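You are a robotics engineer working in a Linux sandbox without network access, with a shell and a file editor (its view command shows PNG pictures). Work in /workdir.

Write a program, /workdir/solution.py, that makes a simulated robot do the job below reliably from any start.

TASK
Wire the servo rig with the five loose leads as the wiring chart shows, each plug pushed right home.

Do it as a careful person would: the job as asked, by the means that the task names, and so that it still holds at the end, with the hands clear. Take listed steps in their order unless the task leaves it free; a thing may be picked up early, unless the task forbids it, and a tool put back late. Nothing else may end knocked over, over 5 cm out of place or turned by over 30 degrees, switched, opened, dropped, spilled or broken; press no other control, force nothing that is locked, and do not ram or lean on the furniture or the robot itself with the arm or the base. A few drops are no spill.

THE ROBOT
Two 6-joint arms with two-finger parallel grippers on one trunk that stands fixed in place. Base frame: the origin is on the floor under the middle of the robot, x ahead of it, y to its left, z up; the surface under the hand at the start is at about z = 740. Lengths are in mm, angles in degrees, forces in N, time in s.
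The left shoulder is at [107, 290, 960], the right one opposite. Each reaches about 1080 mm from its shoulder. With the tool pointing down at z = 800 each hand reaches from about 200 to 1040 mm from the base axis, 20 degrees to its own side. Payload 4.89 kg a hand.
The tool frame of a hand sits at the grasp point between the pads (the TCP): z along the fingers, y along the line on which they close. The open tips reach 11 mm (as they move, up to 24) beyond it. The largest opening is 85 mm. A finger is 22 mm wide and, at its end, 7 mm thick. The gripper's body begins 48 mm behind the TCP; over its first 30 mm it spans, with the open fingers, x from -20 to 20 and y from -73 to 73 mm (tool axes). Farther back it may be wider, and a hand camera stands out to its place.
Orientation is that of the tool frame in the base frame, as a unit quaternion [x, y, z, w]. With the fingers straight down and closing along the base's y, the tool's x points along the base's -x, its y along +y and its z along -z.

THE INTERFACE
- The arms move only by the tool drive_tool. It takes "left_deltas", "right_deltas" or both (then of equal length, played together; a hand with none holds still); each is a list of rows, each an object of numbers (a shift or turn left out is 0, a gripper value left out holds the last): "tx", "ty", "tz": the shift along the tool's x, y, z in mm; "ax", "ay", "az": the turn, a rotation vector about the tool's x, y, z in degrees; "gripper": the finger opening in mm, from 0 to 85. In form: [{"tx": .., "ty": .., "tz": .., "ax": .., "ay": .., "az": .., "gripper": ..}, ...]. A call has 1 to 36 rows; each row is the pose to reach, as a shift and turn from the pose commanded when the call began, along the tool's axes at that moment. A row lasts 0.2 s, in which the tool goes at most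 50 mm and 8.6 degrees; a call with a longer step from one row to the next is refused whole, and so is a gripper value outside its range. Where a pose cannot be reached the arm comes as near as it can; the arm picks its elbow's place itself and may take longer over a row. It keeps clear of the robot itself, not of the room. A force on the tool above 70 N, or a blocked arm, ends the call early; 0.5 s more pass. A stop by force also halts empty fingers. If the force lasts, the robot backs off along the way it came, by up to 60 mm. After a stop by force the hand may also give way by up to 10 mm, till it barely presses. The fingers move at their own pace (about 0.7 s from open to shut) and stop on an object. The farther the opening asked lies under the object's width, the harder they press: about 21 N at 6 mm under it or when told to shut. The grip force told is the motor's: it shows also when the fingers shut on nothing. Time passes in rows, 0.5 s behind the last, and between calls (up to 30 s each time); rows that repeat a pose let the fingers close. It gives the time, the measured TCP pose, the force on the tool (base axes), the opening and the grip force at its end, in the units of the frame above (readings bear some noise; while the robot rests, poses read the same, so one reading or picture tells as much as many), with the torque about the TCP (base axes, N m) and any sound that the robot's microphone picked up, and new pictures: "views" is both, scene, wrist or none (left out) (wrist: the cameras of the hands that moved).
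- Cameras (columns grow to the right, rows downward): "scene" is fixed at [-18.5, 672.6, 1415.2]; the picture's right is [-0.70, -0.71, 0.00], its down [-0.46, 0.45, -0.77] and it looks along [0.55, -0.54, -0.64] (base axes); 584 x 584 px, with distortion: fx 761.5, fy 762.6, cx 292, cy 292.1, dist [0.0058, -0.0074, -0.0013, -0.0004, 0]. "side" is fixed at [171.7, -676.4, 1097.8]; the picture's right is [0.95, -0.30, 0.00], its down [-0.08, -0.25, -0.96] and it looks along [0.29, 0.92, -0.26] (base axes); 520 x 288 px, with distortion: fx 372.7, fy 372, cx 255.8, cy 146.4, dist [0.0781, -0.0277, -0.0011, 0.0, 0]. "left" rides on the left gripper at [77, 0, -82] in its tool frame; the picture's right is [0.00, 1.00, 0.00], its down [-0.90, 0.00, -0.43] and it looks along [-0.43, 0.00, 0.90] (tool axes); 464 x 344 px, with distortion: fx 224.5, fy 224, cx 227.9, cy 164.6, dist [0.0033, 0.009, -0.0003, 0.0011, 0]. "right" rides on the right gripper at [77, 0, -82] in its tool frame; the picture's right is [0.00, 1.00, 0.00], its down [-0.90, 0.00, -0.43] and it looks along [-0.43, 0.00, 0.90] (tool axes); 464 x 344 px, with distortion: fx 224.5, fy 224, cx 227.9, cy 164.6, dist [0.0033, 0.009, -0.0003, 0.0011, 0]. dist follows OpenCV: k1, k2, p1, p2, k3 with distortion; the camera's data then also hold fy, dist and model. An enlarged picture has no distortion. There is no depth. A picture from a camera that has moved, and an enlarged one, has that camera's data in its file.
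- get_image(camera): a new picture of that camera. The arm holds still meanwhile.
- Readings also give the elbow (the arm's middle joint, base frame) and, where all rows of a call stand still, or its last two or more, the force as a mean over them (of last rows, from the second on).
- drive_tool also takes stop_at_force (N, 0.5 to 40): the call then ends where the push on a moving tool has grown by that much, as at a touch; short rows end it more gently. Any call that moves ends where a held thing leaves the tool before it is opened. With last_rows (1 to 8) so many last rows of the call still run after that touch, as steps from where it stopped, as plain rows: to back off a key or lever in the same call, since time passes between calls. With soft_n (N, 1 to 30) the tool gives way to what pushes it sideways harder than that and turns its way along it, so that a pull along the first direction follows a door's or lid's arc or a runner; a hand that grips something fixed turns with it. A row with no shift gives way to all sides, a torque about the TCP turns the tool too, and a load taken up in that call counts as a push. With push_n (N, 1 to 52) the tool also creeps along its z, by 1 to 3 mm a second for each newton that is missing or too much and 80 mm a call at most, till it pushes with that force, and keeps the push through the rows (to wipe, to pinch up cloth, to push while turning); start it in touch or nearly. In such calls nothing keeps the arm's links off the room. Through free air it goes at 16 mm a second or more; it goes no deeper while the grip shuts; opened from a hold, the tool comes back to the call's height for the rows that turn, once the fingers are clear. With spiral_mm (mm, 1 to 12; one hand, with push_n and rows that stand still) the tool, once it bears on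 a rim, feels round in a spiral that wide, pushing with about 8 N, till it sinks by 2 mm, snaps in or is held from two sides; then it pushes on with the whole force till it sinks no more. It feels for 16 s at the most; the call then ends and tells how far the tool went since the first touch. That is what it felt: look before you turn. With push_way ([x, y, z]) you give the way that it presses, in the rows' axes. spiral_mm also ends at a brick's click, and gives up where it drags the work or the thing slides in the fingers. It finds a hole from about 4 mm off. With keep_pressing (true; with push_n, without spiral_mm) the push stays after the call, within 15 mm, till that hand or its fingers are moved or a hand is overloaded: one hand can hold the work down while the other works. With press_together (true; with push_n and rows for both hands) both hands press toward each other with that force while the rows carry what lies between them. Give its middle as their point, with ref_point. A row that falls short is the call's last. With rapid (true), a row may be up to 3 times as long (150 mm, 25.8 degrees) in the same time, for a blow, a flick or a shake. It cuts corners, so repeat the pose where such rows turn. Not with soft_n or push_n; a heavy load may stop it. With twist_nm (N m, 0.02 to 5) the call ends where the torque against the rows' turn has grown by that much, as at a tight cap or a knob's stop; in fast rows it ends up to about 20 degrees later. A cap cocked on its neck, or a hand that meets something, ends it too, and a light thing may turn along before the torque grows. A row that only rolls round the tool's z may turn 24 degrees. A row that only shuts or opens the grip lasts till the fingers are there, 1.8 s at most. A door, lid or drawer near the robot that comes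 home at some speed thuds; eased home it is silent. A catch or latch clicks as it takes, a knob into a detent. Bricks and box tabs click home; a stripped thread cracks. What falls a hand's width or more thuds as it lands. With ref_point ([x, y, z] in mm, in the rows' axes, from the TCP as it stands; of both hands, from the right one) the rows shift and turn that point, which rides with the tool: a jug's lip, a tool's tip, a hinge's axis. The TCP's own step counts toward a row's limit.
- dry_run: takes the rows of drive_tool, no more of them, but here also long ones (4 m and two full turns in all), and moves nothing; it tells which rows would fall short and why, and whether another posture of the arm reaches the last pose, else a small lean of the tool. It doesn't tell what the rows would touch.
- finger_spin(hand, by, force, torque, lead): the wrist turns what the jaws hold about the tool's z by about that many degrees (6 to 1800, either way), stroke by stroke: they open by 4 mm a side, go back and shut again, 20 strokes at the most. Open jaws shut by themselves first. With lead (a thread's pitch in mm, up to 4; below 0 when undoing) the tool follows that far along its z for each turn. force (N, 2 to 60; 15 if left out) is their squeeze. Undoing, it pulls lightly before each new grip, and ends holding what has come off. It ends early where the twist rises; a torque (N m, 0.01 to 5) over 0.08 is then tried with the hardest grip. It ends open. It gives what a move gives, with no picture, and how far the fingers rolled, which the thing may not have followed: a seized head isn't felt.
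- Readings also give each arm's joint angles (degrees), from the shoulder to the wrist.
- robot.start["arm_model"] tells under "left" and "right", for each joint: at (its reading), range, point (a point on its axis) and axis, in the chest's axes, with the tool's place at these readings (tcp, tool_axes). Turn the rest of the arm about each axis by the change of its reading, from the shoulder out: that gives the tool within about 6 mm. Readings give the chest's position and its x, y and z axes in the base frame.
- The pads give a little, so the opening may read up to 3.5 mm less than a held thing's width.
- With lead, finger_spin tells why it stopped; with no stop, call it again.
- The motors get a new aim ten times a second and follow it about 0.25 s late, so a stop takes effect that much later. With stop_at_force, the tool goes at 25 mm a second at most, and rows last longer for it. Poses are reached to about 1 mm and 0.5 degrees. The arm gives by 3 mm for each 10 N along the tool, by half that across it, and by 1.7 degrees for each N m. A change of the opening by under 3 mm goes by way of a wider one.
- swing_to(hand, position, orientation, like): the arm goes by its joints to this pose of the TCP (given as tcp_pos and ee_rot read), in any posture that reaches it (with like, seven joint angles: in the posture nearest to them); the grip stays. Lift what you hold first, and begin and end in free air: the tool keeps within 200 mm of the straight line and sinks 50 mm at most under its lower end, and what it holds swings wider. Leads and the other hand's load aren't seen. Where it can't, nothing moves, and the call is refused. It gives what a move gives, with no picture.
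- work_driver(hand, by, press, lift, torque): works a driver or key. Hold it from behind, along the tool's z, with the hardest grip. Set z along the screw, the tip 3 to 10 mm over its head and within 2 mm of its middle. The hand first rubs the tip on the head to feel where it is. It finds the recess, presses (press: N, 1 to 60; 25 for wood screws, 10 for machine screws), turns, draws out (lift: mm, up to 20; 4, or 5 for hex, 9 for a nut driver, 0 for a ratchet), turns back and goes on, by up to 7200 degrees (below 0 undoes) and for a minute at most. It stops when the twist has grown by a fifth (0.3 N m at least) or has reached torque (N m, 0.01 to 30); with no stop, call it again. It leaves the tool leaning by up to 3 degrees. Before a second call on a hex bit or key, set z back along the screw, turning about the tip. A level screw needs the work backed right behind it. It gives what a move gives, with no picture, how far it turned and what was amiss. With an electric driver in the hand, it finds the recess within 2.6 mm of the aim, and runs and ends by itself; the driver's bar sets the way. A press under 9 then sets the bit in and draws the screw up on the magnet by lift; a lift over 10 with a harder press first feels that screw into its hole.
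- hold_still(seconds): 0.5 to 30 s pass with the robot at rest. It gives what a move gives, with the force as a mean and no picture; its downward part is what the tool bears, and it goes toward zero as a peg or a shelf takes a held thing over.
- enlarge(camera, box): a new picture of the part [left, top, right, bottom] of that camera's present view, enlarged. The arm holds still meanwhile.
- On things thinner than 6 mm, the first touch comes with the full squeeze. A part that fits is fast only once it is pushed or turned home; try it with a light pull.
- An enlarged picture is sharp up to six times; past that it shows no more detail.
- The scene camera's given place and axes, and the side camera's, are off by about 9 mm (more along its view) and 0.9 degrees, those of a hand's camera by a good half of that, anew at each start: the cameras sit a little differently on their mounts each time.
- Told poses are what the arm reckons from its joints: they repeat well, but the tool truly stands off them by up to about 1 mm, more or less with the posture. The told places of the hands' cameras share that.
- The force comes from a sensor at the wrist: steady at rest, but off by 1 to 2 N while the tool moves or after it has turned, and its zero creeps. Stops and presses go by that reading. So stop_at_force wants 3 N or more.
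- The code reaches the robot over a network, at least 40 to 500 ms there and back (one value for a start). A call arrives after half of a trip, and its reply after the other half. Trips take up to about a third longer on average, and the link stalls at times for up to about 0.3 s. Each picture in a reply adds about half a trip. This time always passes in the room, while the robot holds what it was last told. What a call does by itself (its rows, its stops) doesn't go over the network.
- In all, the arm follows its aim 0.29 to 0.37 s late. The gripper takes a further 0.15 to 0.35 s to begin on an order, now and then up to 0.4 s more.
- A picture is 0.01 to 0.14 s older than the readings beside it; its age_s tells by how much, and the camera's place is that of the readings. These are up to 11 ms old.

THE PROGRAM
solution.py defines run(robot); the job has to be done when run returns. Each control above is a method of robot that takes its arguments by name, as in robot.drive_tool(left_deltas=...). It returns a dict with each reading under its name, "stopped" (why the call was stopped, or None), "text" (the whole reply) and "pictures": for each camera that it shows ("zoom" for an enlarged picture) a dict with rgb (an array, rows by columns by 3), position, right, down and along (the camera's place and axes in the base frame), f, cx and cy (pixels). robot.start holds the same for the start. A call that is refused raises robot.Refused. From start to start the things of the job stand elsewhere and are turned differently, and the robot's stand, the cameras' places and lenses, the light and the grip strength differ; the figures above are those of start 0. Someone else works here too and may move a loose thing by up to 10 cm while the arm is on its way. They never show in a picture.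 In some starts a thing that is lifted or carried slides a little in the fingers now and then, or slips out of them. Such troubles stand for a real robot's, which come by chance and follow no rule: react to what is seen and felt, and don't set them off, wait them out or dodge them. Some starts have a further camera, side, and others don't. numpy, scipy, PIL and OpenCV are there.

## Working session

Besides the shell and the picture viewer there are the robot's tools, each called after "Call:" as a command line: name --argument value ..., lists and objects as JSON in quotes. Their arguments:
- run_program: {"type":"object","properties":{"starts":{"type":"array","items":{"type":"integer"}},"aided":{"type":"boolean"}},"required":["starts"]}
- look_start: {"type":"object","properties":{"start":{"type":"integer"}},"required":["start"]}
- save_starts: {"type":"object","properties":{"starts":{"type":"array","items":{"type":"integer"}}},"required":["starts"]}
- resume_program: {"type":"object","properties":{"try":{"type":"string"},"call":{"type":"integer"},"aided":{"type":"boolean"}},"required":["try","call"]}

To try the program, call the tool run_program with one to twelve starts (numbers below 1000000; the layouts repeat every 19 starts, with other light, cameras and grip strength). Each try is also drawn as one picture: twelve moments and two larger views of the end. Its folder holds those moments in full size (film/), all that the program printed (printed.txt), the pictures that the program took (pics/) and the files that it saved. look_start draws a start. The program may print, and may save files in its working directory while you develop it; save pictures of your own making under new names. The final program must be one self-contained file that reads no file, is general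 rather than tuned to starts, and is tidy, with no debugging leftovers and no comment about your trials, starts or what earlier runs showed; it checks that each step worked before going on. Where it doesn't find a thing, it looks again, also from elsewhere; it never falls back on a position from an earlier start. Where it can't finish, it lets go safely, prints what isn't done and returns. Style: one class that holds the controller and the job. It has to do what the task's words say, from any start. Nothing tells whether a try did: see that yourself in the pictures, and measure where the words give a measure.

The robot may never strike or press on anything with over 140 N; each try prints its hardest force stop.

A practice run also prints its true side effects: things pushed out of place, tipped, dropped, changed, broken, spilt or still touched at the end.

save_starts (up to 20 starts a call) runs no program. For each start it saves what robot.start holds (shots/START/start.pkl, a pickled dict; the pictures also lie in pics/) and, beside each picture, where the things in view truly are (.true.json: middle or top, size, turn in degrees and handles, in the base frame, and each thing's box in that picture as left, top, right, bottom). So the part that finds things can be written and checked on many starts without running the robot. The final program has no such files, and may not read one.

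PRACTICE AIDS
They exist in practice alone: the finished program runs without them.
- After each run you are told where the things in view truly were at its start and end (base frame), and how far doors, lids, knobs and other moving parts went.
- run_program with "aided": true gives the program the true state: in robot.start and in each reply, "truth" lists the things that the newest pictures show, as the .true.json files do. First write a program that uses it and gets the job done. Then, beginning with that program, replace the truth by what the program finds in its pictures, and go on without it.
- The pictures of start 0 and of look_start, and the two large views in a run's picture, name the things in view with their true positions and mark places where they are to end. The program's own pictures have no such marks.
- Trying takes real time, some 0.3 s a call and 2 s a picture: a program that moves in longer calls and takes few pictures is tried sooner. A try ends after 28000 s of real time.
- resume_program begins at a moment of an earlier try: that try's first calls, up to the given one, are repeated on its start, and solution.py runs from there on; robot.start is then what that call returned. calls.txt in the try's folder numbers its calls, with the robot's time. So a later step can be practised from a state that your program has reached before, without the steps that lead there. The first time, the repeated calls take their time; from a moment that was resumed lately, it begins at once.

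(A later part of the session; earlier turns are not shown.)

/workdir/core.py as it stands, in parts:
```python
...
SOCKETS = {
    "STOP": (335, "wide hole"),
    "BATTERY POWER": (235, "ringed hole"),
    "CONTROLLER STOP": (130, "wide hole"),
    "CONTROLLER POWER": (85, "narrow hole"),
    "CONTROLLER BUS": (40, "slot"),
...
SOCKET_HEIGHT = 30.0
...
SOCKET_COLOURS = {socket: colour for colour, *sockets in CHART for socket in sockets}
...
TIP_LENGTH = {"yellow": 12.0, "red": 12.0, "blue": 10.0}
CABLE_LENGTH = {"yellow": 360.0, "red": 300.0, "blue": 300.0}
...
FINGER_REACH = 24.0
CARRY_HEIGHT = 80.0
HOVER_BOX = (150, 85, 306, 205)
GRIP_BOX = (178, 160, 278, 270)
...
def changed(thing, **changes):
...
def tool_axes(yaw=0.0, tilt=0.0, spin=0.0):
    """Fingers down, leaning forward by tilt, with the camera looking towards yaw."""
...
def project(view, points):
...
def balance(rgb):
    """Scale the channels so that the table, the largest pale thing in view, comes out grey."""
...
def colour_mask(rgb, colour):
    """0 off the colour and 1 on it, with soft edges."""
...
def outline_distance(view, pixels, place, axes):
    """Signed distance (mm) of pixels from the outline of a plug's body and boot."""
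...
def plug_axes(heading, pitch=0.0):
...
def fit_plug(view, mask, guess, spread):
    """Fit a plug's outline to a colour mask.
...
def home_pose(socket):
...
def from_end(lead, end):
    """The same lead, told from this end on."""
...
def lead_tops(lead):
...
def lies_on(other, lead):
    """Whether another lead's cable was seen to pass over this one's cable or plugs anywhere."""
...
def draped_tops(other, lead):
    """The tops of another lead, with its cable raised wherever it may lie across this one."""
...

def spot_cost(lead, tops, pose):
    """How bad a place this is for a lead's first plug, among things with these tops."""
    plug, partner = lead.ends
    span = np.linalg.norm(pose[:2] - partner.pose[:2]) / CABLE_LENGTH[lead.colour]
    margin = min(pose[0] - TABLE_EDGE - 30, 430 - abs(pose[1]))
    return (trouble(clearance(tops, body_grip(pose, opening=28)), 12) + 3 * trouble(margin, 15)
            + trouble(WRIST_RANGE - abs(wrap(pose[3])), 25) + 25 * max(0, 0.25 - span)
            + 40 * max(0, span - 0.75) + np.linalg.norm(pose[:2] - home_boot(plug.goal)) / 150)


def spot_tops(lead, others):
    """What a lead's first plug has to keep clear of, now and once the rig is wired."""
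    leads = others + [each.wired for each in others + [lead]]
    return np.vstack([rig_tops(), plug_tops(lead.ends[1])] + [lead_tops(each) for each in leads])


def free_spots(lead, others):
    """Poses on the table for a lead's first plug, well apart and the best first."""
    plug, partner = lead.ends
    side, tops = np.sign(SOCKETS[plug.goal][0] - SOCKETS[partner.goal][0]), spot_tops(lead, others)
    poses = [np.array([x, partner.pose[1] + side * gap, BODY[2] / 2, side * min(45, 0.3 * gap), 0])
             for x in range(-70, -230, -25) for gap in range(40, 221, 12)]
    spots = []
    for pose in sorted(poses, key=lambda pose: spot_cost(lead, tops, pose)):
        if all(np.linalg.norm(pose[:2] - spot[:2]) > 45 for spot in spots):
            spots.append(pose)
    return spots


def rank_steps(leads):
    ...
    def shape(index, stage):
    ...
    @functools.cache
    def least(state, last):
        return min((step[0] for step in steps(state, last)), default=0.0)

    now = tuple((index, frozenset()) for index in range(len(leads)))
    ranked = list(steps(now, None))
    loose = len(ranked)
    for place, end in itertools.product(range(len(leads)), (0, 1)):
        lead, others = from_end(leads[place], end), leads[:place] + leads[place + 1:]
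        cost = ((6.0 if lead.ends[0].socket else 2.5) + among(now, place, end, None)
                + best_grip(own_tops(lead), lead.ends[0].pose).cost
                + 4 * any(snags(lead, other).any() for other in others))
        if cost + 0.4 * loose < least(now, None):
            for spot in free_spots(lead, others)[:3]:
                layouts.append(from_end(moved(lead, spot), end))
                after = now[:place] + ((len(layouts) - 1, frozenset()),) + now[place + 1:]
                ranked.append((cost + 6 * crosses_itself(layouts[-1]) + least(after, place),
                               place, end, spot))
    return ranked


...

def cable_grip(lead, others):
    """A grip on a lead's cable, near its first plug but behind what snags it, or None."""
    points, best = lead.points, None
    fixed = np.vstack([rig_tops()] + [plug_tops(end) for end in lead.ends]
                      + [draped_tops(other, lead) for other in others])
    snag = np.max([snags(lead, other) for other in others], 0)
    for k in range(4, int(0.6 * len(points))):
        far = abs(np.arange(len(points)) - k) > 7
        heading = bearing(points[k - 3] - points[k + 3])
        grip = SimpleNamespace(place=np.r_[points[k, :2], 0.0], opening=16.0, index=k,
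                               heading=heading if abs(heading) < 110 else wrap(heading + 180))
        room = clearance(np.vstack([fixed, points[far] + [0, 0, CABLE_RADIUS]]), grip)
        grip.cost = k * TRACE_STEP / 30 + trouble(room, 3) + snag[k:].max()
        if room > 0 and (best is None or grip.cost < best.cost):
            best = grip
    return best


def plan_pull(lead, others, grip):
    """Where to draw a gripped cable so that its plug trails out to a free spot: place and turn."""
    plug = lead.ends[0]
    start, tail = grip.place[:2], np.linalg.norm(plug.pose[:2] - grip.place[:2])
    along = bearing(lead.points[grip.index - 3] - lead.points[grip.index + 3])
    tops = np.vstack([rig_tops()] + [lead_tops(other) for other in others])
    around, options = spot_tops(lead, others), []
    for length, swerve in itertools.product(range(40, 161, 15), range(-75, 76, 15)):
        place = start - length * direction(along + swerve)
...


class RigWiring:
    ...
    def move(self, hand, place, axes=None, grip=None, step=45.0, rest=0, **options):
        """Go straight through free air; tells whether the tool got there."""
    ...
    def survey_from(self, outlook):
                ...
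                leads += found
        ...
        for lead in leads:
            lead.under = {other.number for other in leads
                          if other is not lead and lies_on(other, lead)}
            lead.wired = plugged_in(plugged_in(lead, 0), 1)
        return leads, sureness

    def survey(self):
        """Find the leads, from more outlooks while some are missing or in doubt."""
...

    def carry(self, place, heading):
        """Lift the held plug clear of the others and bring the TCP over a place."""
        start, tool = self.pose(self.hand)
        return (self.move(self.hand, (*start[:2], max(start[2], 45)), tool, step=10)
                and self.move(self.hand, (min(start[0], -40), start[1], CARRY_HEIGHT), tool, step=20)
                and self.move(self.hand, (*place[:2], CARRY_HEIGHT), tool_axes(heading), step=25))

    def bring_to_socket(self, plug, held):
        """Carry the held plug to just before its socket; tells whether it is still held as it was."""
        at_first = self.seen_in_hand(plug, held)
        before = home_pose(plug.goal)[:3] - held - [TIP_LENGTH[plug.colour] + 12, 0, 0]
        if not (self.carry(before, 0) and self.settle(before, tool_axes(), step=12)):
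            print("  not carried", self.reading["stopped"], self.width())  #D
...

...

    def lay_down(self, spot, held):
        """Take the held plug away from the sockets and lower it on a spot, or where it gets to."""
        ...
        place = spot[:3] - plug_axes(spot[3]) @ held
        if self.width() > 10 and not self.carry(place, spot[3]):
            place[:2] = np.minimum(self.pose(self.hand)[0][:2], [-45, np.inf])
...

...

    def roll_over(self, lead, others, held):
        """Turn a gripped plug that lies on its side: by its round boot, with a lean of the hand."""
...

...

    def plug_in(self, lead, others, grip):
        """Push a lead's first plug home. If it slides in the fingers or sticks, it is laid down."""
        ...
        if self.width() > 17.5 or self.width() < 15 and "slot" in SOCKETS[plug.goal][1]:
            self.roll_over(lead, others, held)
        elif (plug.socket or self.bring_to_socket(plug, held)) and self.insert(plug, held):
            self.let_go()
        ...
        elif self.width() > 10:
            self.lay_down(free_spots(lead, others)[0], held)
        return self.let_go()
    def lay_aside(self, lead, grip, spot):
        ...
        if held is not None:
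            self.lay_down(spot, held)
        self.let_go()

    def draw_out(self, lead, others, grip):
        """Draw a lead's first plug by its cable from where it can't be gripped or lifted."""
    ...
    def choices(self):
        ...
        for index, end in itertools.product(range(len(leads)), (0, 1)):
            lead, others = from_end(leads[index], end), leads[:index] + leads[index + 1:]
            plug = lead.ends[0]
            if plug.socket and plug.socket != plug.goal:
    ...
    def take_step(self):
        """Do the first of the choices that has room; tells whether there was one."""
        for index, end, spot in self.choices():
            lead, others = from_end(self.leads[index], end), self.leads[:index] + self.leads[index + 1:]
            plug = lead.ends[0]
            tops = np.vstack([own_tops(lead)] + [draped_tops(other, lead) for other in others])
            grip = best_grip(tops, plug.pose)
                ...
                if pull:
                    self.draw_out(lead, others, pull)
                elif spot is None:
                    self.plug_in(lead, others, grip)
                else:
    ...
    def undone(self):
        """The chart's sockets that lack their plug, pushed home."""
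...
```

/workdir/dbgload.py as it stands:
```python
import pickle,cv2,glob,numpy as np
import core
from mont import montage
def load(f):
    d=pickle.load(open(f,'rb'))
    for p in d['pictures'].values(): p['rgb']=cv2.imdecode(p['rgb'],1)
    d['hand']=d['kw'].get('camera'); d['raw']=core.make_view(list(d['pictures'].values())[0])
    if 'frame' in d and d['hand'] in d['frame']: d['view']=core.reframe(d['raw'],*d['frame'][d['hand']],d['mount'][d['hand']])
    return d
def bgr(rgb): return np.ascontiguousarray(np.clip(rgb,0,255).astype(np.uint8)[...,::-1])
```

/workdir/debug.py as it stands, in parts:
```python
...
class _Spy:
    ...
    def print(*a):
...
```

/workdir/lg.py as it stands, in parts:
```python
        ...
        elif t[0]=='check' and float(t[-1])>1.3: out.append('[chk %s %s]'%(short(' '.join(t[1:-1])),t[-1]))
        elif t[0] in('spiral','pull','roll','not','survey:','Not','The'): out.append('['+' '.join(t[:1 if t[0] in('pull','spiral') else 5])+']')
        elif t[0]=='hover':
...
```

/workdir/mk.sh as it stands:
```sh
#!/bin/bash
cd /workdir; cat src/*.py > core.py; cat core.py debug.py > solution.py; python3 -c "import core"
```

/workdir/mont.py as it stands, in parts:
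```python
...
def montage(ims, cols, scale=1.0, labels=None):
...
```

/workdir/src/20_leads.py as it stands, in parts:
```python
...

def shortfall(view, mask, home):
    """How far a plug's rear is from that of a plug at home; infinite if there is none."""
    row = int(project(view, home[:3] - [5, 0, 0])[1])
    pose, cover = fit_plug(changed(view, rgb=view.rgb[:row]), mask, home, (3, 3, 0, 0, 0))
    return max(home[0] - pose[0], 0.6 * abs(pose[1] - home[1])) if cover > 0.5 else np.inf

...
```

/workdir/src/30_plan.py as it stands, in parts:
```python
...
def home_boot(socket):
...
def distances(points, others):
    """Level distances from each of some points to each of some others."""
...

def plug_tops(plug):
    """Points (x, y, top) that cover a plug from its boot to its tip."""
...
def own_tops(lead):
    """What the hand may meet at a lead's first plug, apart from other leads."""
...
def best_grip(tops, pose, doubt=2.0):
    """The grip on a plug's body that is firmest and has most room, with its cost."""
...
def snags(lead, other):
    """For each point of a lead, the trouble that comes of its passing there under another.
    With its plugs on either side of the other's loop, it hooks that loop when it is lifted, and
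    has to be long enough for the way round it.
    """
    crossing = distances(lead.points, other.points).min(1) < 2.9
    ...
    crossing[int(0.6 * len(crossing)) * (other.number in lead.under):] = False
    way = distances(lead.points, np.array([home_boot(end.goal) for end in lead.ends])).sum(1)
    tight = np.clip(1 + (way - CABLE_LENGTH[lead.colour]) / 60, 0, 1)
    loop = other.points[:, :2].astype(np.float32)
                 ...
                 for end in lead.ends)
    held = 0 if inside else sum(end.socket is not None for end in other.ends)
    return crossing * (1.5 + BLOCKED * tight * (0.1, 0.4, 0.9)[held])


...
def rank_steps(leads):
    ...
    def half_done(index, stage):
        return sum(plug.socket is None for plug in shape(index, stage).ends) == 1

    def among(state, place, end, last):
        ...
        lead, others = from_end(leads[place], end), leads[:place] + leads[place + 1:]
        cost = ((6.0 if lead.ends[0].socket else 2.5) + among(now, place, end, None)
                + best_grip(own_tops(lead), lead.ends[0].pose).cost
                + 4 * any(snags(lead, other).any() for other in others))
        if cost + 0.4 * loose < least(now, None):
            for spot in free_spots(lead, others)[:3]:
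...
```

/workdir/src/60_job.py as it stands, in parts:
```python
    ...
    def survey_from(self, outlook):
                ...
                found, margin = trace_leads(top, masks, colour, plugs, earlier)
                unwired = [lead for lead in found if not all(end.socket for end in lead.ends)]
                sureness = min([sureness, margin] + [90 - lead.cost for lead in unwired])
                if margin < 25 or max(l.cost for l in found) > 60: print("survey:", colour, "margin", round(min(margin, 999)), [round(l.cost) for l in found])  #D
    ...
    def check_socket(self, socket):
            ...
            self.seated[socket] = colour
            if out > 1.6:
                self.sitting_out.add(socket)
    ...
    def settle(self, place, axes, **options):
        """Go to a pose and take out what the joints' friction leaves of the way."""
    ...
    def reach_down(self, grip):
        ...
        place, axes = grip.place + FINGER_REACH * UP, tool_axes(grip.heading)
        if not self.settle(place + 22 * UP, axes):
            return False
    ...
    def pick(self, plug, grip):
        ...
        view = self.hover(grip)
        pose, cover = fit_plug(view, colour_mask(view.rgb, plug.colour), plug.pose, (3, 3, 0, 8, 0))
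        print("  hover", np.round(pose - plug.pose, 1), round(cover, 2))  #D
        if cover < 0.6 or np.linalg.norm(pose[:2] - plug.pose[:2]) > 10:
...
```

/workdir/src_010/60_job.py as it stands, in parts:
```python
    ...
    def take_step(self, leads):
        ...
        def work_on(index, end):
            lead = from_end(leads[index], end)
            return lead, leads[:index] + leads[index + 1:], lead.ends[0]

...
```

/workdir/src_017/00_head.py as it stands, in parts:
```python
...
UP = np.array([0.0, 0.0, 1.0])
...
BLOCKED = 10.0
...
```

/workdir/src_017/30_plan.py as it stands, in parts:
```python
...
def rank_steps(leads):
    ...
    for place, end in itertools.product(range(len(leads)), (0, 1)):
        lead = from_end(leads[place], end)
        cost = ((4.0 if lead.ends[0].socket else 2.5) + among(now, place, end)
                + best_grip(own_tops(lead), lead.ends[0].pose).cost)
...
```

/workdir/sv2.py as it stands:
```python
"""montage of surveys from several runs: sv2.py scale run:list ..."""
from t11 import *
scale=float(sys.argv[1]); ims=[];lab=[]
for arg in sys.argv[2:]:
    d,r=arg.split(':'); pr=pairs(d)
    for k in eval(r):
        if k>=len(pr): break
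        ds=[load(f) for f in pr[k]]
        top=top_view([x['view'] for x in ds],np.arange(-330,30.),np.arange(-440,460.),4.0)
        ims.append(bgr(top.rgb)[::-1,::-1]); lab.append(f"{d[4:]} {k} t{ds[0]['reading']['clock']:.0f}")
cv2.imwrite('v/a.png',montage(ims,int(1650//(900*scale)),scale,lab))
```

View /workdir/v/a.png

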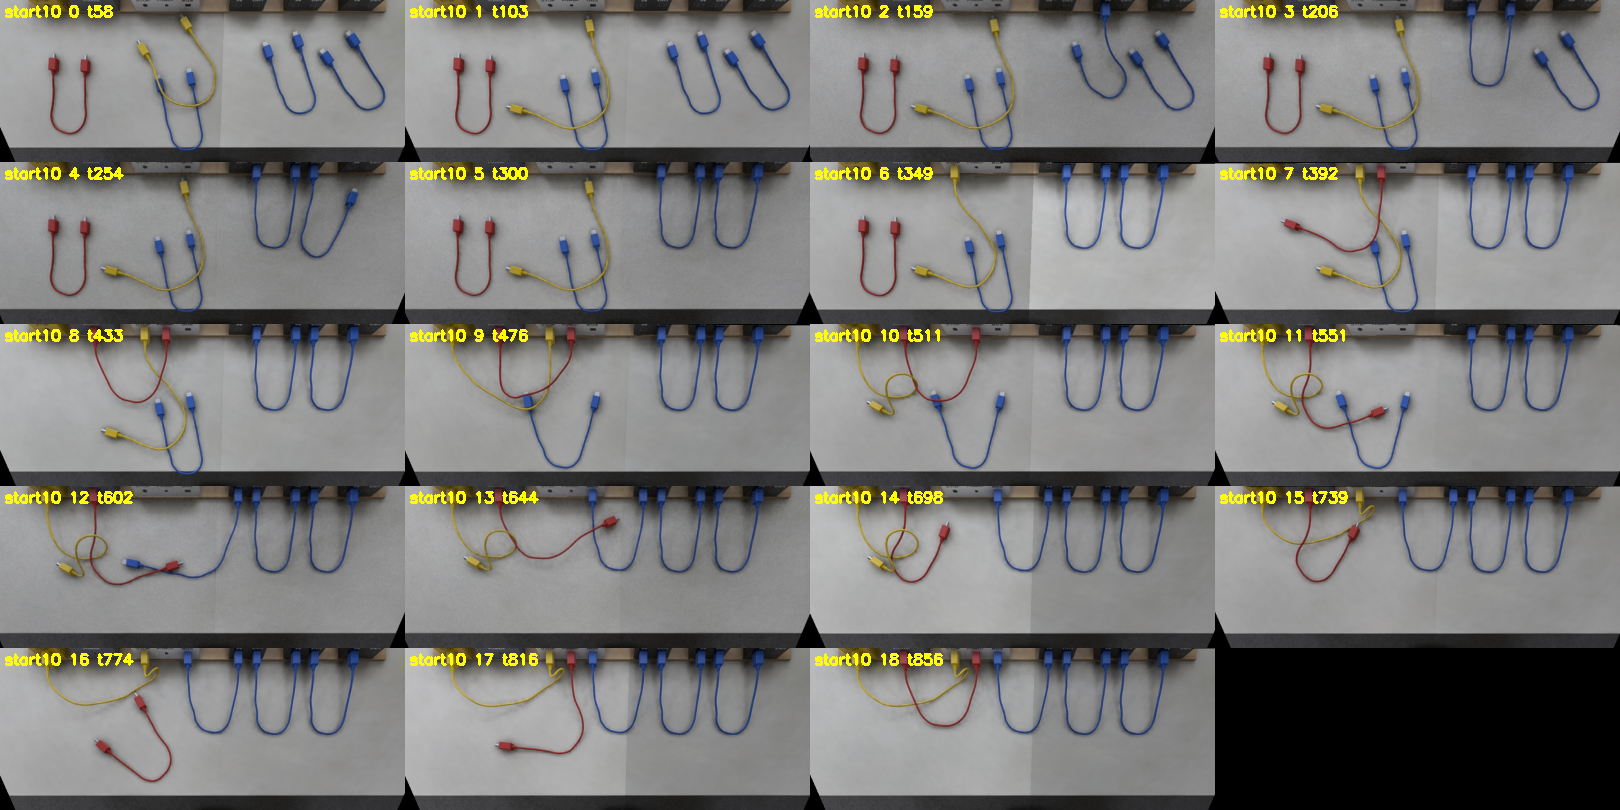

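```bash
cd /workdir && export OMP_NUM_THREADS=1 && cat > t13.py <<'E'
from dbgload import *
from core import *
import sys
np.set_printoptions(suppress=True,precision=2)
rows=[];ims=[];lab=[]
for d in sys.argv[1:]:
    for f in sorted(glob.glob(d+'/p*_check_socket.pkl'),key=lambda f:int(f.split("/p")[-1].split("_")[0])):
        x=load(f); v=x['view']; name=min(SOCKETS,key=lambda n:abs(SOCKETS[n][0]-v.place[1]))
        home=home_pose(name); m=colour_mask(balance(v.rgb),SOCKET_COLOURS[name])
        row=int(project(v,home[:3]-[5,0,0])[1])
        pose,cover=fit_plug(changed(v,rgb=v.rgb[:row]),m,home,(3,3,0,0,0))
        if cover>0.5:
            rows.append((home[0]-pose[0],pose[1]-home[1],cover,SOCKET_COLOURS[name]))
            if max(rows[-1][0],0.6*abs(rows[-1][1]))>1.15:
                im=bgr(v.rgb); g=np.mgrid[0:im.shape[1],0:im.shape[0]].reshape(2,-1).T
                o=outline_distance(v,g,home[:3],plug_axes(0)); e=g[abs(o)<0.12]; im[e[:,1],e[:,0]]=(0,255,0)
                ims.append(im); lab.append(f"{d[9:]} {name[-5:]} {rows[-1][0]:.1f} {rows[-1][1]:.1f}")
for c in TIP_LENGTH:
    a=np.array([r[:3] for r in rows if r[3]==c]); print(c,len(a),a.mean(0),a.std(0),a.min(0),a.max(0))
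cv2.imwrite('v/a.png',montage(ims[:12],4,0.85,lab[:12]))
E
python3 t13.py runs/018_start*
```

```text
yellow 51 [0.56 0.08 1.  ] [0.25 0.19 0.  ] [ 0.1  -0.36  0.98] [1.16 0.67 1.  ]
red 51 [0.44 0.09 1.  ] [0.29 0.19 0.  ] [-0.   -0.44  1.  ] [1.56 0.54 1.  ]
blue 147 [0.38 0.27 1.  ] [0.31 0.25 0.  ] [-0.39 -0.77  1.  ] [1.2  0.77 1.  ]
```

View /workdir/v/a.png

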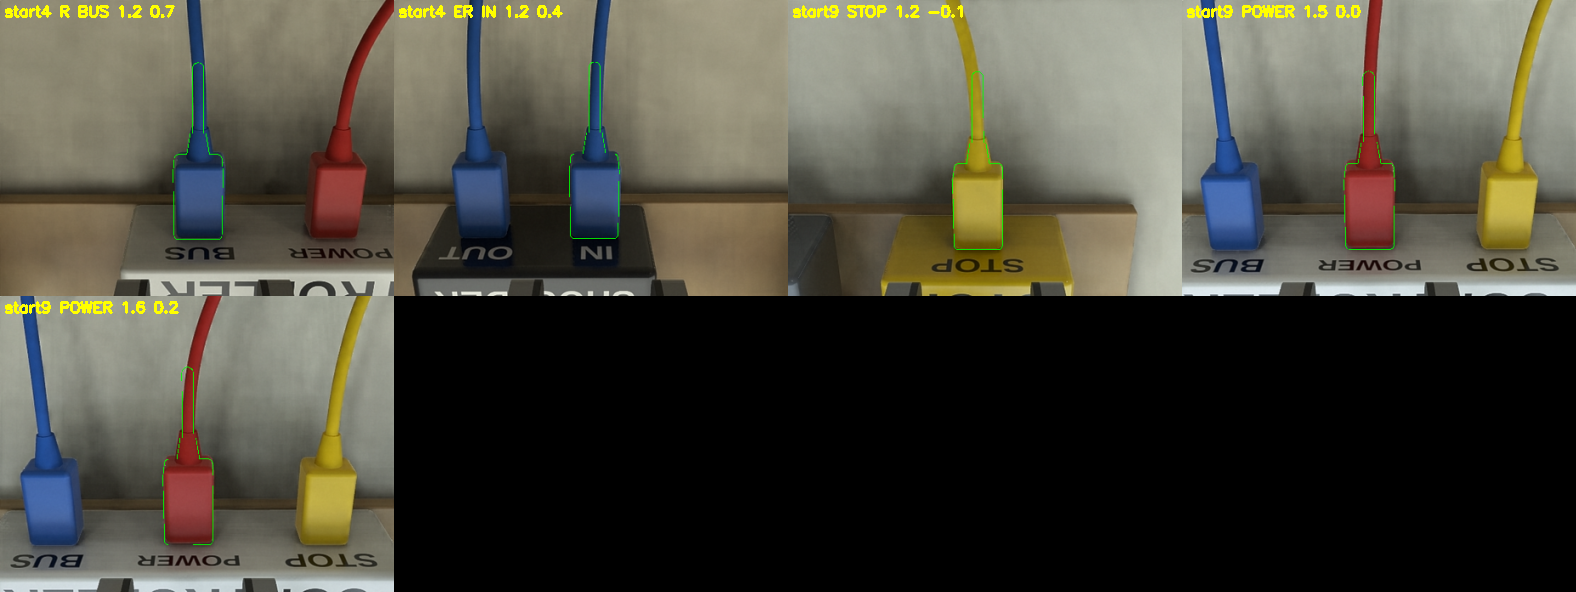

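```bash
cd /workdir && export OMP_NUM_THREADS=1 OPENBLAS_NUM_THREADS=1 && cp -r src src_018 && cat > ed.py <<'E'
def sub(f,a,b,n=1):
    s=open(f).read(); assert s.count(a)==n,(f,a,s.count(a)); open(f,'w').write(s.replace(a,b))
H='src/00_head.py'; G='src/10_geo.py'; L='src/20_leads.py'; P='src/30_plan.py'; C='src/50_ctl.py'; J='src/60_job.py'
E
python3 - <<'E'
from ed import *
sub(L,'''def shortfall(view, mask, home):
    """How far a plug's rear is from that of a plug at home; infinite if there is none."""
    row = int(project(view, home[:3] - [5, 0, 0])[1])
    pose, cover = fit_plug(changed(view, rgb=view.rgb[:row]), mask, home, (3, 3, 0, 0, 0))
''','''def fit_seated(view, mask, home):
    """Fit a plug in a socket by its rear alone, as the rig may have the same colour."""
    row = int(project(view, home[:3] - [5, 0, 0])[1])
    return fit_plug(changed(view, rgb=view.rgb[:row]), mask, home, (3, 3, 0, 0, 0))


def shortfall(view, mask, home):
    """How far a plug's rear is from that of a plug at home; infinite if there is none."""
    pose, cover = fit_seated(view, mask, home)
''')
sub(J,'''        pose, cover = fit_plug(view, colour_mask(view.rgb, plug.colour), plug.pose, (3, 3, 0, 8, 0))
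''','''        mask = colour_mask(view.rgb, plug.colour)
        pose, cover = (fit_seated(view, mask, plug.pose) if plug.socket
                       else fit_plug(view, mask, plug.pose, (3, 3, 0, 8, 0)))
''')
sub(J,"if out > 1.6:","if out > 1.9:")
sub(J,"if not self.settle(place + 22 * UP, axes):","if not self.settle(place + 22 * UP, axes, step=15, stop_at_force=10):")
sub(P,'''    has to be long enough for the way round it.
''','''    has to be long enough for the way round it, though the crossing gives towards the sockets.
''')
sub(P,'''    way = distances(lead.points, np.array([home_boot(end.goal) for end in lead.ends])).sum(1)
''','''    boots = np.array([home_boot(end.goal) for end in lead.ends])
    way = (distances(lead.points, boots).sum(1) + distances(other.points, boots).sum(1).min()) / 2
''')
sub(P,'''    held = 0 if inside else sum(end.socket is not None for end in other.ends)
    return crossing * (1.5 + BLOCKED * tight * (0.1, 0.4, 0.9)[held])
''','''    return crossing * (1.5 + BLOCKED * tight * (0.1, 0.4, 0.9)[0 if inside else ends_in(other)])
''')
sub(P,'''def plug_tops(plug):''','''def ends_in(lead):
    return sum(end.socket is not None for end in lead.ends)


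def plug_tops(plug):''')
sub(P,"        return sum(plug.socket is None for plug in shape(index, stage).ends) == 1","        return ends_in(shape(index, stage)) == 1")
sub(P,'''        cost = ((6.0 if lead.ends[0].socket else 2.5) + among(now, place, end, None)
                + best_grip(own_tops(lead), lead.ends[0].pose).cost
                + 4 * any(snags(lead, other).any() for other in others))
''','''        hooked = sum(3 + 3 * ends_in(other) for other in others if snags(lead, other).any())
        cost = ((7.0 if lead.ends[0].socket else 2.5) + hooked + among(now, place, end, None)
                + best_grip(own_tops(lead), lead.ends[0].pose).cost)
''')
sub(J,'''                unwired = [lead for lead in found if not all(end.socket for end in lead.ends)]
''','''                unwired = [lead for lead in found if ends_in(lead) < 2]
''')
E
./mk.sh; (python3 t12.py "018_start10:[0,1,5,6,8,9,15]" "018_start3:[11]" "018_start4:[10]" > v/c1.txt & python3 t12.py "018_start9:[1,7,8]" "018_start12:[5,6,8]" "018_start16:[5,7,8,9]" > v/c2.txt; wait); cat v/c1.txt v/c2.txt
```

```text
018_start10 0 {'SHOULDER IN': ['STOP']} 
     [(10.1, 'STOP>'), (11.1, 'STOP>'), (17.2, 'CONTROLLER POWER>'), (17.7, 'CONTROLLER POWER>')] 9.6
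018_start10 1 {'SHOULDER IN': ['CONTROLLER S']} 
     [(7.8, 'ELBOW IN'), (8.0, 'CONTROLLER STOP'), (8.2, 'SHOULDER OUT'), (9.5, 'CONTROLLER STOP>')] 8.9
018_start10 5 {'SHOULDER IN': ['CONTROLLER S']} 
     [(6.4, 'CONTROLLER STOP'), (7.9, 'CONTROLLER STOP>'), (7.9, 'CONTROLLER STOP>'), (8.6, 'STOP>')] 2.8
018_start10 6 {'SHOULDER IN': ['CONTROLLER S']} 
     [(5.2, 'CONTROLLER POWER'), (7.6, 'CONTROLLER POWER>'), (7.8, 'CONTROLLER POWER>'), (7.9, 'CONTROLLER POWER>')] 1.2
018_start10 8 {'CONTROLLER S': ['CONTROLLER P'], 'SHOULDER IN': ['CONTROLLER S']} 
     [(1.9, 'STOP'), (9.9, 'SHOULDER IN'), (12.8, 'CONTROLLER BUS')] 0.1
018_start10 9 {'CONTROLLER S': ['CONTROLLER P'], 'SHOULDER IN': ['CONTROLLER S', 'CONTROLLER P']} 
     [(16.5, 'STOP>'), (16.5, 'STOP>'), (17.1, 'STOP>'), (21.6, 'CONTROLLER STOP>')] 2.3
survey: yellow margin 999 [65]
018_start10 15 {'STOP': ['BATTERY POWE']} 
     [(8.6, 'BATTERY POWER>'), (8.9, 'BATTERY POWER>'), (10.0, 'CONTROLLER POWER'), (10.1, 'BATTERY POWER>')] 1.5
survey: blue margin 8 [27, 27, 19]
018_start3 11 {'BATTERY POWE': ['STOP'], 'SHOULDER IN': ['ELBOW IN']} 
     [(1.5, 'CONTROLLER BUS')] 0.0
survey: blue margin 11 [26, 27, 20]
018_start4 10 {'STOP': ['BATTERY POWE'], 'BATTERY POWE': ['STOP'], 'ELBOW OUT': ['ELBOW IN']} 
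     [(1.5, 'WRIST IN')] 0.1
018_start9 1 {'STOP': ['SHOULDER IN']} 
     [(11.0, 'SHOULDER OUT'), (11.0, 'ELBOW IN'), (11.2, 'CONTROLLER BUS'), (11.2, 'CONTROLLER BUS>')] 9.4
018_start9 7 {} 
     [(6.0, 'STOP'), (6.6, 'CONTROLLER STOP'), (6.9, 'CONTROLLER STOP>'), (7.3, 'CONTROLLER STOP>')] 2.1
018_start9 8 {'BATTERY POWE': ['STOP']} 
     [(5.9, 'CONTROLLER STOP'), (7.5, 'SHOULDER IN'), (8.0, 'CONTROLLER STOP>'), (8.3, 'CONTROLLER BUS>')] 0.8
018_start12 5 {'ELBOW OUT': ['SHOULDER OUT']} 
     [(9.5, 'ELBOW IN>'), (12.3, 'ELBOW IN'), (13.3, 'CONTROLLER STOP'), (14.3, 'CONTROLLER STOP>')] 4.2
survey: blue margin 15 [27, 19, 13]
018_start12 6 {'ELBOW OUT': ['SHOULDER OUT']} 
     [(6.0, 'WRIST IN'), (7.7, 'CONTROLLER STOP'), (7.9, 'CONTROLLER STOP>'), (8.4, 'ELBOW IN>')] 2.9
018_start12 8 {'SHOULDER OUT': ['WRIST IN'], 'WRIST IN': ['SHOULDER OUT']} 
     [(7.7, 'ELBOW IN'), (8.5, 'CONTROLLER STOP'), (9.7, 'CONTROLLER STOP>'), (10.2, 'STOP>')] 1.8
018_start16 5 {'CONTROLLER B': ['CONTROLLER S']} 
     [(8.5, 'CONTROLLER POWER'), (9.1, 'CONTROLLER STOP>'), (9.2, 'CONTROLLER STOP'), (9.7, 'CONTROLLER POWER>')] 3.1
018_start16 7 {'SHOULDER IN': ['CONTROLLER S']} 
     [(4.2, 'CONTROLLER STOP'), (6.7, 'STOP>'), (6.7, 'CONTROLLER STOP>'), (6.7, 'STOP>')] 1.0
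018_start16 8 {'CONTROLLER P': ['CONTROLLER S'], 'CONTROLLER B': ['CONTROLLER S']} 
     [(3.0, 'STOP'), (18.6, 'CONTROLLER BUS'), (23.3, 'SHOULDER IN')] 0.1
018_start16 9 {'CONTROLLER P': ['CONTROLLER S'], 'SHOULDER IN': ['CONTROLLER S']} 
     [(11.2, 'CONTROLLER STOP>'), (11.2, 'CONTROLLER STOP>'), (11.7, 'CONTROLLER STOP>'), (16.6, 'STOP>')] 1.7
```

```bash
cd /workdir && cat resume.py; ls runs/018_start10/p*survey* | sed -n '17,18p'; ls runs/018_start16/p*survey* | sed -n '17,18p'; grep -n "" runs/018_start10/calls.txt | sed -n '198,204p'
```

```text
"""resume.py run call [max cycles]: solution that goes on from the survey after that call"""
from dbgload import *
import sys,subprocess
subprocess.run('./mk.sh')
d,call=sys.argv[1],int(sys.argv[2])
f=[f for f in sorted(glob.glob(d+'/p*_survey.pkl')) if int(f.split('/p')[-1][:3])>call][0]
x=load(f); print(f,x['hand'],x['seated'])
A=lambda a:'np.array(%r)'%(np.asarray(a).tolist(),)
src=open('solution.py').read()
src=src.replace("    j.run()\n",f'''    j.frame={{{",".join(f"{h!r}:({A(v[0])},{A(v[1])})" for h,v in x['frame'].items())}}}
    j.mount={{{",".join(f"{h!r}:{A(v)}" for h,v in x['mount'].items())}}}
    j.seated={x['seated']!r}; j.hand={x['hand']!r}; spy.n={call}
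    for _ in range({sys.argv[3] if len(sys.argv)>3 else 12}):
        if not (j.survey() and j.take_step(j.leads)): break
    print('seated',len(j.seated),j.sitting_out)
''')
open('solution.py','w').write(src)
runs/018_start10/p211_survey.pkl
runs/018_start10/p212_survey.pkl
runs/018_start16/p207_survey.pkl
runs/018_start16/p208_survey.pkl
198:198 412.5 s drive_tool
199:199 415.3 s drive_tool
200:200 417.1 s drive_tool
201:201 418.5 s drive_tool
202:202 418.8 s enlarge
203:203 421.4 s drive_tool
204:204 423.3 s drive_tool
```

```bash
cd /workdir && export OMP_NUM_THREADS=1 && python3 - <<'E'
from ed import *
sub(P,'''def spot_cost(''','''def carry_height(lead, place):
    """With the other end plugged in, as high as the cable allows: it then sweeps no plug along."""
    partner = lead.ends[1]
    slack = (0.75 * CABLE_LENGTH[lead.colour]) ** 2 - np.sum((place[:2] - partner.pose[:2]) ** 2)
    return np.clip(SOCKET_HEIGHT + np.sqrt(max(slack, 0)), 80, 200 if partner.socket else 80)


def spot_cost(''')
sub(H,"CARRY_HEIGHT = 80.0\n","")
sub(J,'''    def carry(self, place, heading):
        """Lift the held plug clear of the others and bring the TCP over a place."""
        start, tool = self.pose(self.hand)
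        return (self.move(self.hand, (*start[:2], max(start[2], 45)), tool, step=10)
                and self.move(self.hand, (min(start[0], -40), start[1], CARRY_HEIGHT), tool, step=20)
                and self.move(self.hand, (*place[:2], CARRY_HEIGHT), tool_axes(heading), step=25))
''','''    def carry(self, lead, place, heading):
        """Lift a lead's held plug clear of the others and bring the TCP over a place."""
        hand, (start, tool) = self.hand, self.pose(self.hand)
        lifted = (min(start[0], -40), start[1], carry_height(lead, start))
        over = (*place[:2], carry_height(lead, place))
        return (self.move(hand, (*start[:2], max(start[2], 45)), tool, step=10)
                and self.move(hand, lifted, tool, step=20)
                and self.move(hand, over, tool_axes(heading), step=25))
''')
sub(J,'''    def bring_to_socket(self, plug, held):
        """Carry the held plug to just before its socket; tells whether it is still held as it was."""
''','''    def bring_to_socket(self, lead, held):
        """Carry the held plug to just before its socket; tells whether it is held as it was."""
        plug = lead.ends[0]
''')
sub(J,"self.carry(before, 0)","self.carry(lead, before, 0)")
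sub(J,"def lay_down(self, spot, held):","def lay_down(self, lead, spot, held):")
sub(J,"self.carry(place, spot[3])","self.carry(lead, place, spot[3])")
sub(J,"self.bring_to_socket(plug, held)","self.bring_to_socket(lead, held)")
sub(J,"self.lay_down(free_spots","self.lay_down(lead, free_spots")
sub(J,"self.lay_down(spot, held)","self.lay_down(lead, spot, held)")
sub('resume.py',"        if not (j.survey() and j.take_step(j.leads)): break\n","        j.survey()\n        if not j.undone() or not j.take_step(): break\n    else: j.survey()\n")
sub('resume.py',"sorted(glob.glob(d+'/p*_survey.pkl')) if int(f.split('/p')[-1][:3])>call]","sorted(glob.glob(d+'/p*_survey.pkl'),key=num) if num(f)>call]")
sub('resume.py',"d,call=","num=lambda f:int(f.split('/p')[-1].split('_')[0])\nd,call=")
E
python3 resume.py runs/018_start10 209 3
```

```text
runs/018_start10/p211_survey.pkl left {'ELBOW IN': 'blue', 'SHOULDER OUT': 'blue', 'ELBOW OUT': 'blue', 'WRIST IN': 'blue', 'CONTROLLER STOP': 'yellow', 'CONTROLLER POWER': 'red', 'BATTERY POWER': 'red'}
```

Call:
resume_program --try "018_start10" --call 209 --aided true

```text
start 10: the program ran to its end; ended at 566 s after 71 calls; force stops 0; side effects: none; picture: runs/019_start10/film.png
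truly, at the start (base frame, mm): yellow lead middle [462.0, 91.0, 748.0]; yellow plug middle [526.0, 191.0, 747.0], turned -59.0 degrees; yellow plug middle [582.0, 96.0, 747.0], turned -59.0 degrees; red lead middle [399.0, 359.0, 743.0]; red plug middle [494.0, 389.0, 747.0], turned -93.0 degrees; red plug middle [491.0, 319.0, 747.0], turned -93.0 degrees; blue lead middle [363.0, 101.0, 743.0]; blue plug middle [447.0, 154.0, 747.0], turned -78.0 degrees; blue plug middle [461.0, 86.0, 747.0], turned -78.0 degrees; blue lead middle [444.0, -148.0, 743.0]; blue plug middle [520.0, -84.0, 747.0], turned -71.0 degrees; blue plug middle [543.0, -150.0, 747.0], turned -71.0 degrees; blue lead middle [449.0, -295.0, 743.0]; blue plug middle [506.0, -214.0, 747.0], turned -56.0 degrees; blue plug middle [546.0, -272.0, 747.0], turned -56.0 degrees; rig stop button middle [648.0, 385.0, 813.0], slid to -0.0 (shut 0.0, open 5.0)
truly, at the end (base frame, mm): yellow lead middle [500.0, 282.0, 757.0]; yellow plug middle [597.0, 385.0, 770.0], turned -90.0 degrees; yellow plug middle [597.0, 180.0, 770.0], turned -90.0 degrees; red lead middle [509.0, 210.0, 758.0]; red plug middle [597.0, 285.0, 770.0], turned -90.0 degrees; red plug middle [597.0, 135.0, 770.0], turned -90.0 degrees; blue lead middle [506.0, 38.0, 756.0]; blue plug middle [596.0, 90.0, 770.0], turned -90.0 degrees; blue plug middle [596.0, -16.0, 770.0], turned -90.0 degrees; blue lead middle [505.0, -95.0, 756.0]; blue plug middle [596.0, -54.0, 770.0], turned -90.0 degrees; blue plug middle [596.0, -136.0, 770.0], turned -90.0 degrees; blue lead middle [505.0, -215.0, 755.0]; blue plug middle [596.0, -174.0, 769.0], turned -90.0 degrees; blue plug middle [596.0, -256.0, 770.0], turned -90.0 degrees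; rig stop button middle [648.0, 385.0, 813.0], slid to -0.0 (shut 0.0, open 5.0)
truly, parts that move: rig stop button slides from 0 (shut) to 5 (open) mm: -0 at the start, -0 to -0 on the way, -0 at the end
```

```bash
cd /workdir && export OMP_NUM_THREADS=1 && cat runs/019_start10/log.txt; python3 sv2.py 0.9 "019_start10:range(0,4)"
```

```text
  ranked [(1.9, 'STOP'), (9.8, 'SHOULDER IN'), (12.8, 'CONTROLLER BUS')]
433 STOP  [-214.  209.   74.] grip 3 2.0 28 room 33.3 snag 0.0 
  hover [-0.4  0.2  0.  -0.5  0. ] 1.0
  down [ 0.5 -0.1  0. ] [ 0.3  0.1 -0.2]
  width 15.8
  slide 1.3 [0.5 0.1 0.9]
  push -5.0 [-6.5  0.2 -0.3] [-5.5  1.2  1.9] 
  push 6.5 [-0.5  0.2 -0.5] [-23.6   1.6   5.7] heard: snap
  check STOP 0.7
  ranked [(1.8, 'CONTROLLER BUS'), (2.4, 'SHOULDER IN')]
478 CONTROLLER BUS  [-161.  104.   12.] grip 3 2.0 28 room 19.7 snag 0.0 
  hover [ 0.2  0.7  0.  -0.4  0. ] 1.0
  down [0.2 0.6 0.7] [-0.   0.5 -0.2]
  width 15.8
  slide -0.1 [0.4 0.3 0.6]
  push -3.0 [-4.8 -0.   0.1] [-5.4  0.2  1.3] 
  push 6.5 [ 1.  -0.   0.2] [-15.3  -0.    3. ] heard: snap
  check CONTROLLER BUS 0.2
  ranked [(0.0, 'SHOULDER IN')]
524 SHOULDER IN  [-103.  -40.  -42.] grip 3 2.0 28 room 33.1 snag 0.0 
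  hover [-1.3  0.1  0.  -0.4  0. ] 1.0
  down [-0.2 -0.2  0.1] [ 0.5  0.6 -0.1]
  width 15.8
  slide 0.5 [ 0.3  2.  -3.4]
  push -3.0 [-5.1  0.3  0.1] [-6.8  1.4 -2.4] 
  push 6.5 [0.5 0.3 0. ] [-20.9   0.9   0.7] heard: snap
  check SHOULDER IN 0.1
seated 10 set()
```

View /workdir/v/a.png

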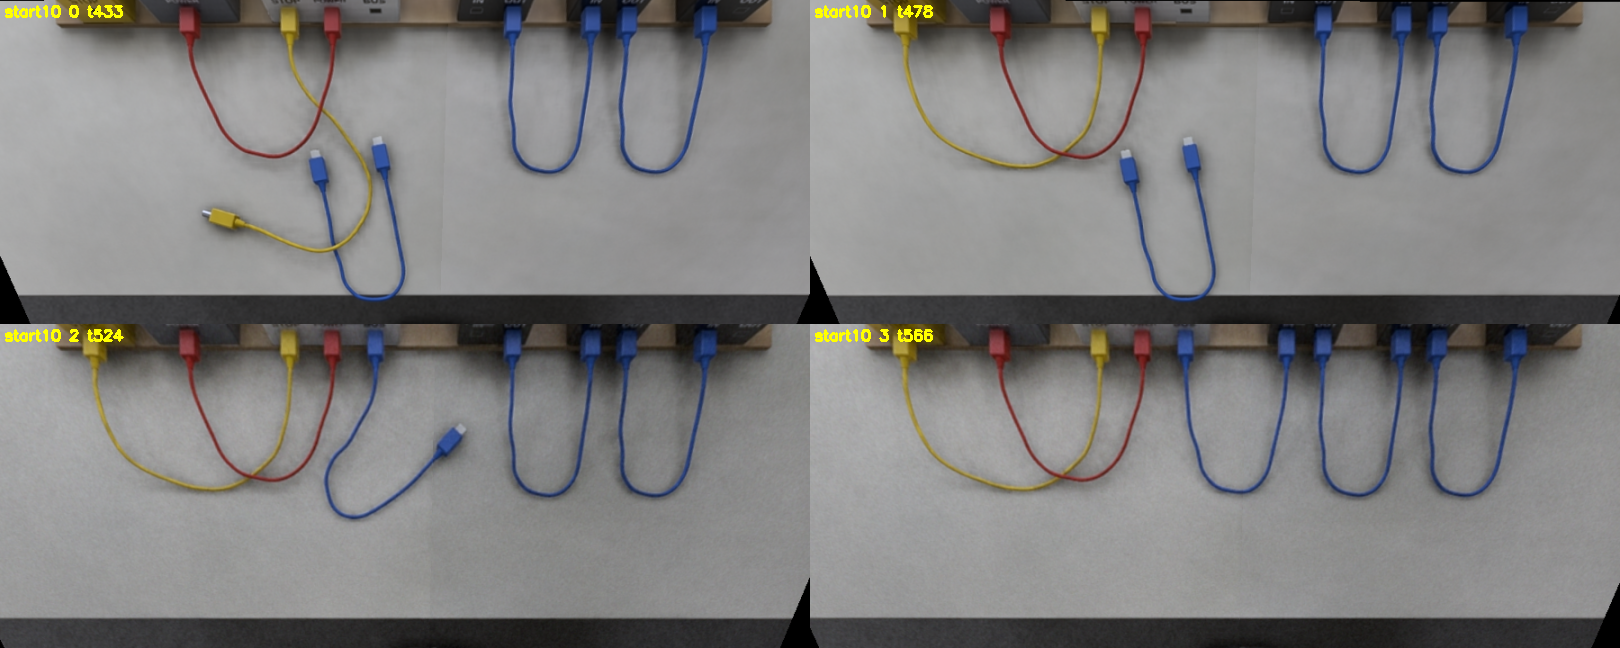

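```bash
cd /workdir && export OMP_NUM_THREADS=1 && python3 - <<'E'
from ed import *
s=open(P).read(); a=s.index('def carry_height'); b=s.index('def spot_cost(')
s=s[:a]+'''def carry_height(lead, place):
    """Low, but as high as the cable allows where it would else sweep another lead's plug along."""
    partner = lead.ends[1]
    swept = cv2.convexHull(np.vstack([lead.points, lead.wired.points])[:, :2].astype(np.float32))
    in_the_way = any(cv2.pointPolygonTest(swept, tuple(plug.pose[:2]), True) > -20
                     for other in lead.others for plug in other.ends if not plug.socket)
    slack = (0.75 * CABLE_LENGTH[lead.colour]) ** 2 - np.sum((place[:2] - partner.pose[:2]) ** 2)
    highest = 200 if partner.socket and in_the_way else 80
    return np.clip(SOCKET_HEIGHT + np.sqrt(max(slack, 0)), 80, highest)


'''+s[b:]
open(P,'w').write(s)
sub(P,"def spot_tops(lead, others):","def spot_tops(lead):")
sub(P,"leads = others + [each.wired for each in others + [lead]]","leads = lead.others + [each.wired for each in lead.others + [lead]]")
sub(P,"def free_spots(lead, others):","def free_spots(lead):")
sub(P,"spot_tops(lead, others)","spot_tops(lead)",2)
sub(P,"        lead, others = from_end(leads[place], end), leads[:place] + leads[place + 1:]\n","        lead = from_end(leads[place], end)\n")
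sub(P,"for other in others if snags","for other in lead.others if snags")
sub(P,"free_spots(lead, others)[:3]","free_spots(lead)[:3]")
sub(P,"def cable_grip(lead, others):","def cable_grip(lead):")
sub(P,"[draped_tops(other, lead) for other in others])","[draped_tops(other, lead) for other in lead.others])")
sub(P,"snag = np.max([snags(lead, other) for other in others], 0)","snag = np.max([np.zeros(len(points))] + [snags(lead, other) for other in lead.others], 0)")
sub(P,"def plan_pull(lead, others, grip):","def plan_pull(lead, grip):")
sub(P,"[lead_tops(other) for other in others])","[lead_tops(other) for other in lead.others])")
sub(J,'''            lead.under = {other.number for other in leads
                          if other is not lead and lies_on(other, lead)}
''','''            lead.others = [other for other in leads if other is not lead]
            lead.under = {other.number for other in lead.others if lies_on(other, lead)}
''')
sub(J,"def roll_over(self, lead, others, held):","def roll_over(self, lead, held):")
sub(J,"free_spots(lead, others)","free_spots(lead)",3)
sub(J,"def plug_in(self, lead, others, grip):","def plug_in(self, lead, grip):")
sub(J,"self.roll_over(lead, others, held)","self.roll_over(lead, held)")
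sub(J,"def draw_out(self, lead, others, grip):","def draw_out(self, lead, grip):")
sub(J,"plan_pull(lead, others, grip)","plan_pull(lead, grip)")
sub(J,"            lead, others = from_end(leads[index], end), leads[:index] + leads[index + 1:]\n","            lead = from_end(leads[index], end)\n")
sub(J,"            lead, others = from_end(self.leads[index], end), self.leads[:index] + self.leads[index + 1:]\n            plug = lead.ends[0]\n","            lead = from_end(self.leads[index], end)\n            plug, others = lead.ends[0], lead.others\n")
sub(J,"cable_grip(lead, others)","cable_grip(lead)")
sub(J,"self.draw_out(lead, others, pull)","self.draw_out(lead, pull)")
sub(J,"self.plug_in(lead, others, grip)","self.plug_in(lead, grip)")
sub(J,'''        hand, (start, tool) = self.hand, self.pose(self.hand)
''','''        hand, (start, tool) = self.hand, self.pose(self.hand)
        if carry_height(lead, place) > 80: print("  high")  #D
''')
sub('lg.py',"in('spiral','pull','roll',","in('high','spiral','pull','roll',")
E
./mk.sh; grep -n "others" core.py | head -40; python3 t12.py "018_start10:[8]"; python3 -m pyflakes core.py 2>/dev/null
```

```text
457:    """The likeliest course of a cable of about this length from one plug to each of some others.
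565:def distances(points, others):
566:    """Level distances from each of some points to each of some others."""
567:    return cdist(points[:, :2], others[:, :2])
767:                     for other in lead.others for plug in other.ends if not plug.socket)
785:    leads = lead.others + [each.wired for each in lead.others + [lead]]
807:    A lead that is moved is taken to come down on all others.
866:        hooked = sum(3 + 3 * ends_in(other) for other in lead.others if snags(lead, other).any())
884:                      + [draped_tops(other, lead) for other in lead.others])
885:    snag = np.max([np.zeros(len(points))] + [snags(lead, other) for other in lead.others], 0)
903:    tops = np.vstack([rig_tops()] + [lead_tops(other) for other in lead.others])
1102:            lead.others = [other for other in leads if other is not lead]
1103:            lead.under = {other.number for other in lead.others if lies_on(other, lead)}
1190:        """Lift a lead's held plug clear of the others and bring the TCP over a place."""
1345:            plug, others = lead.ends[0], lead.others
1346:            tops = np.vstack([own_tops(lead)] + [draped_tops(other, lead) for other in others])
1348:            snag = max((snags(lead, other).max() for other in others), default=0)
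018_start10 8 {'CONTROLLER S': ['CONTROLLER P'], 'SHOULDER IN': ['CONTROLLER S']} 
     [(1.9, 'STOP'), (9.9, 'SHOULDER IN'), (12.8, 'CONTROLLER BUS')] 0.1
```

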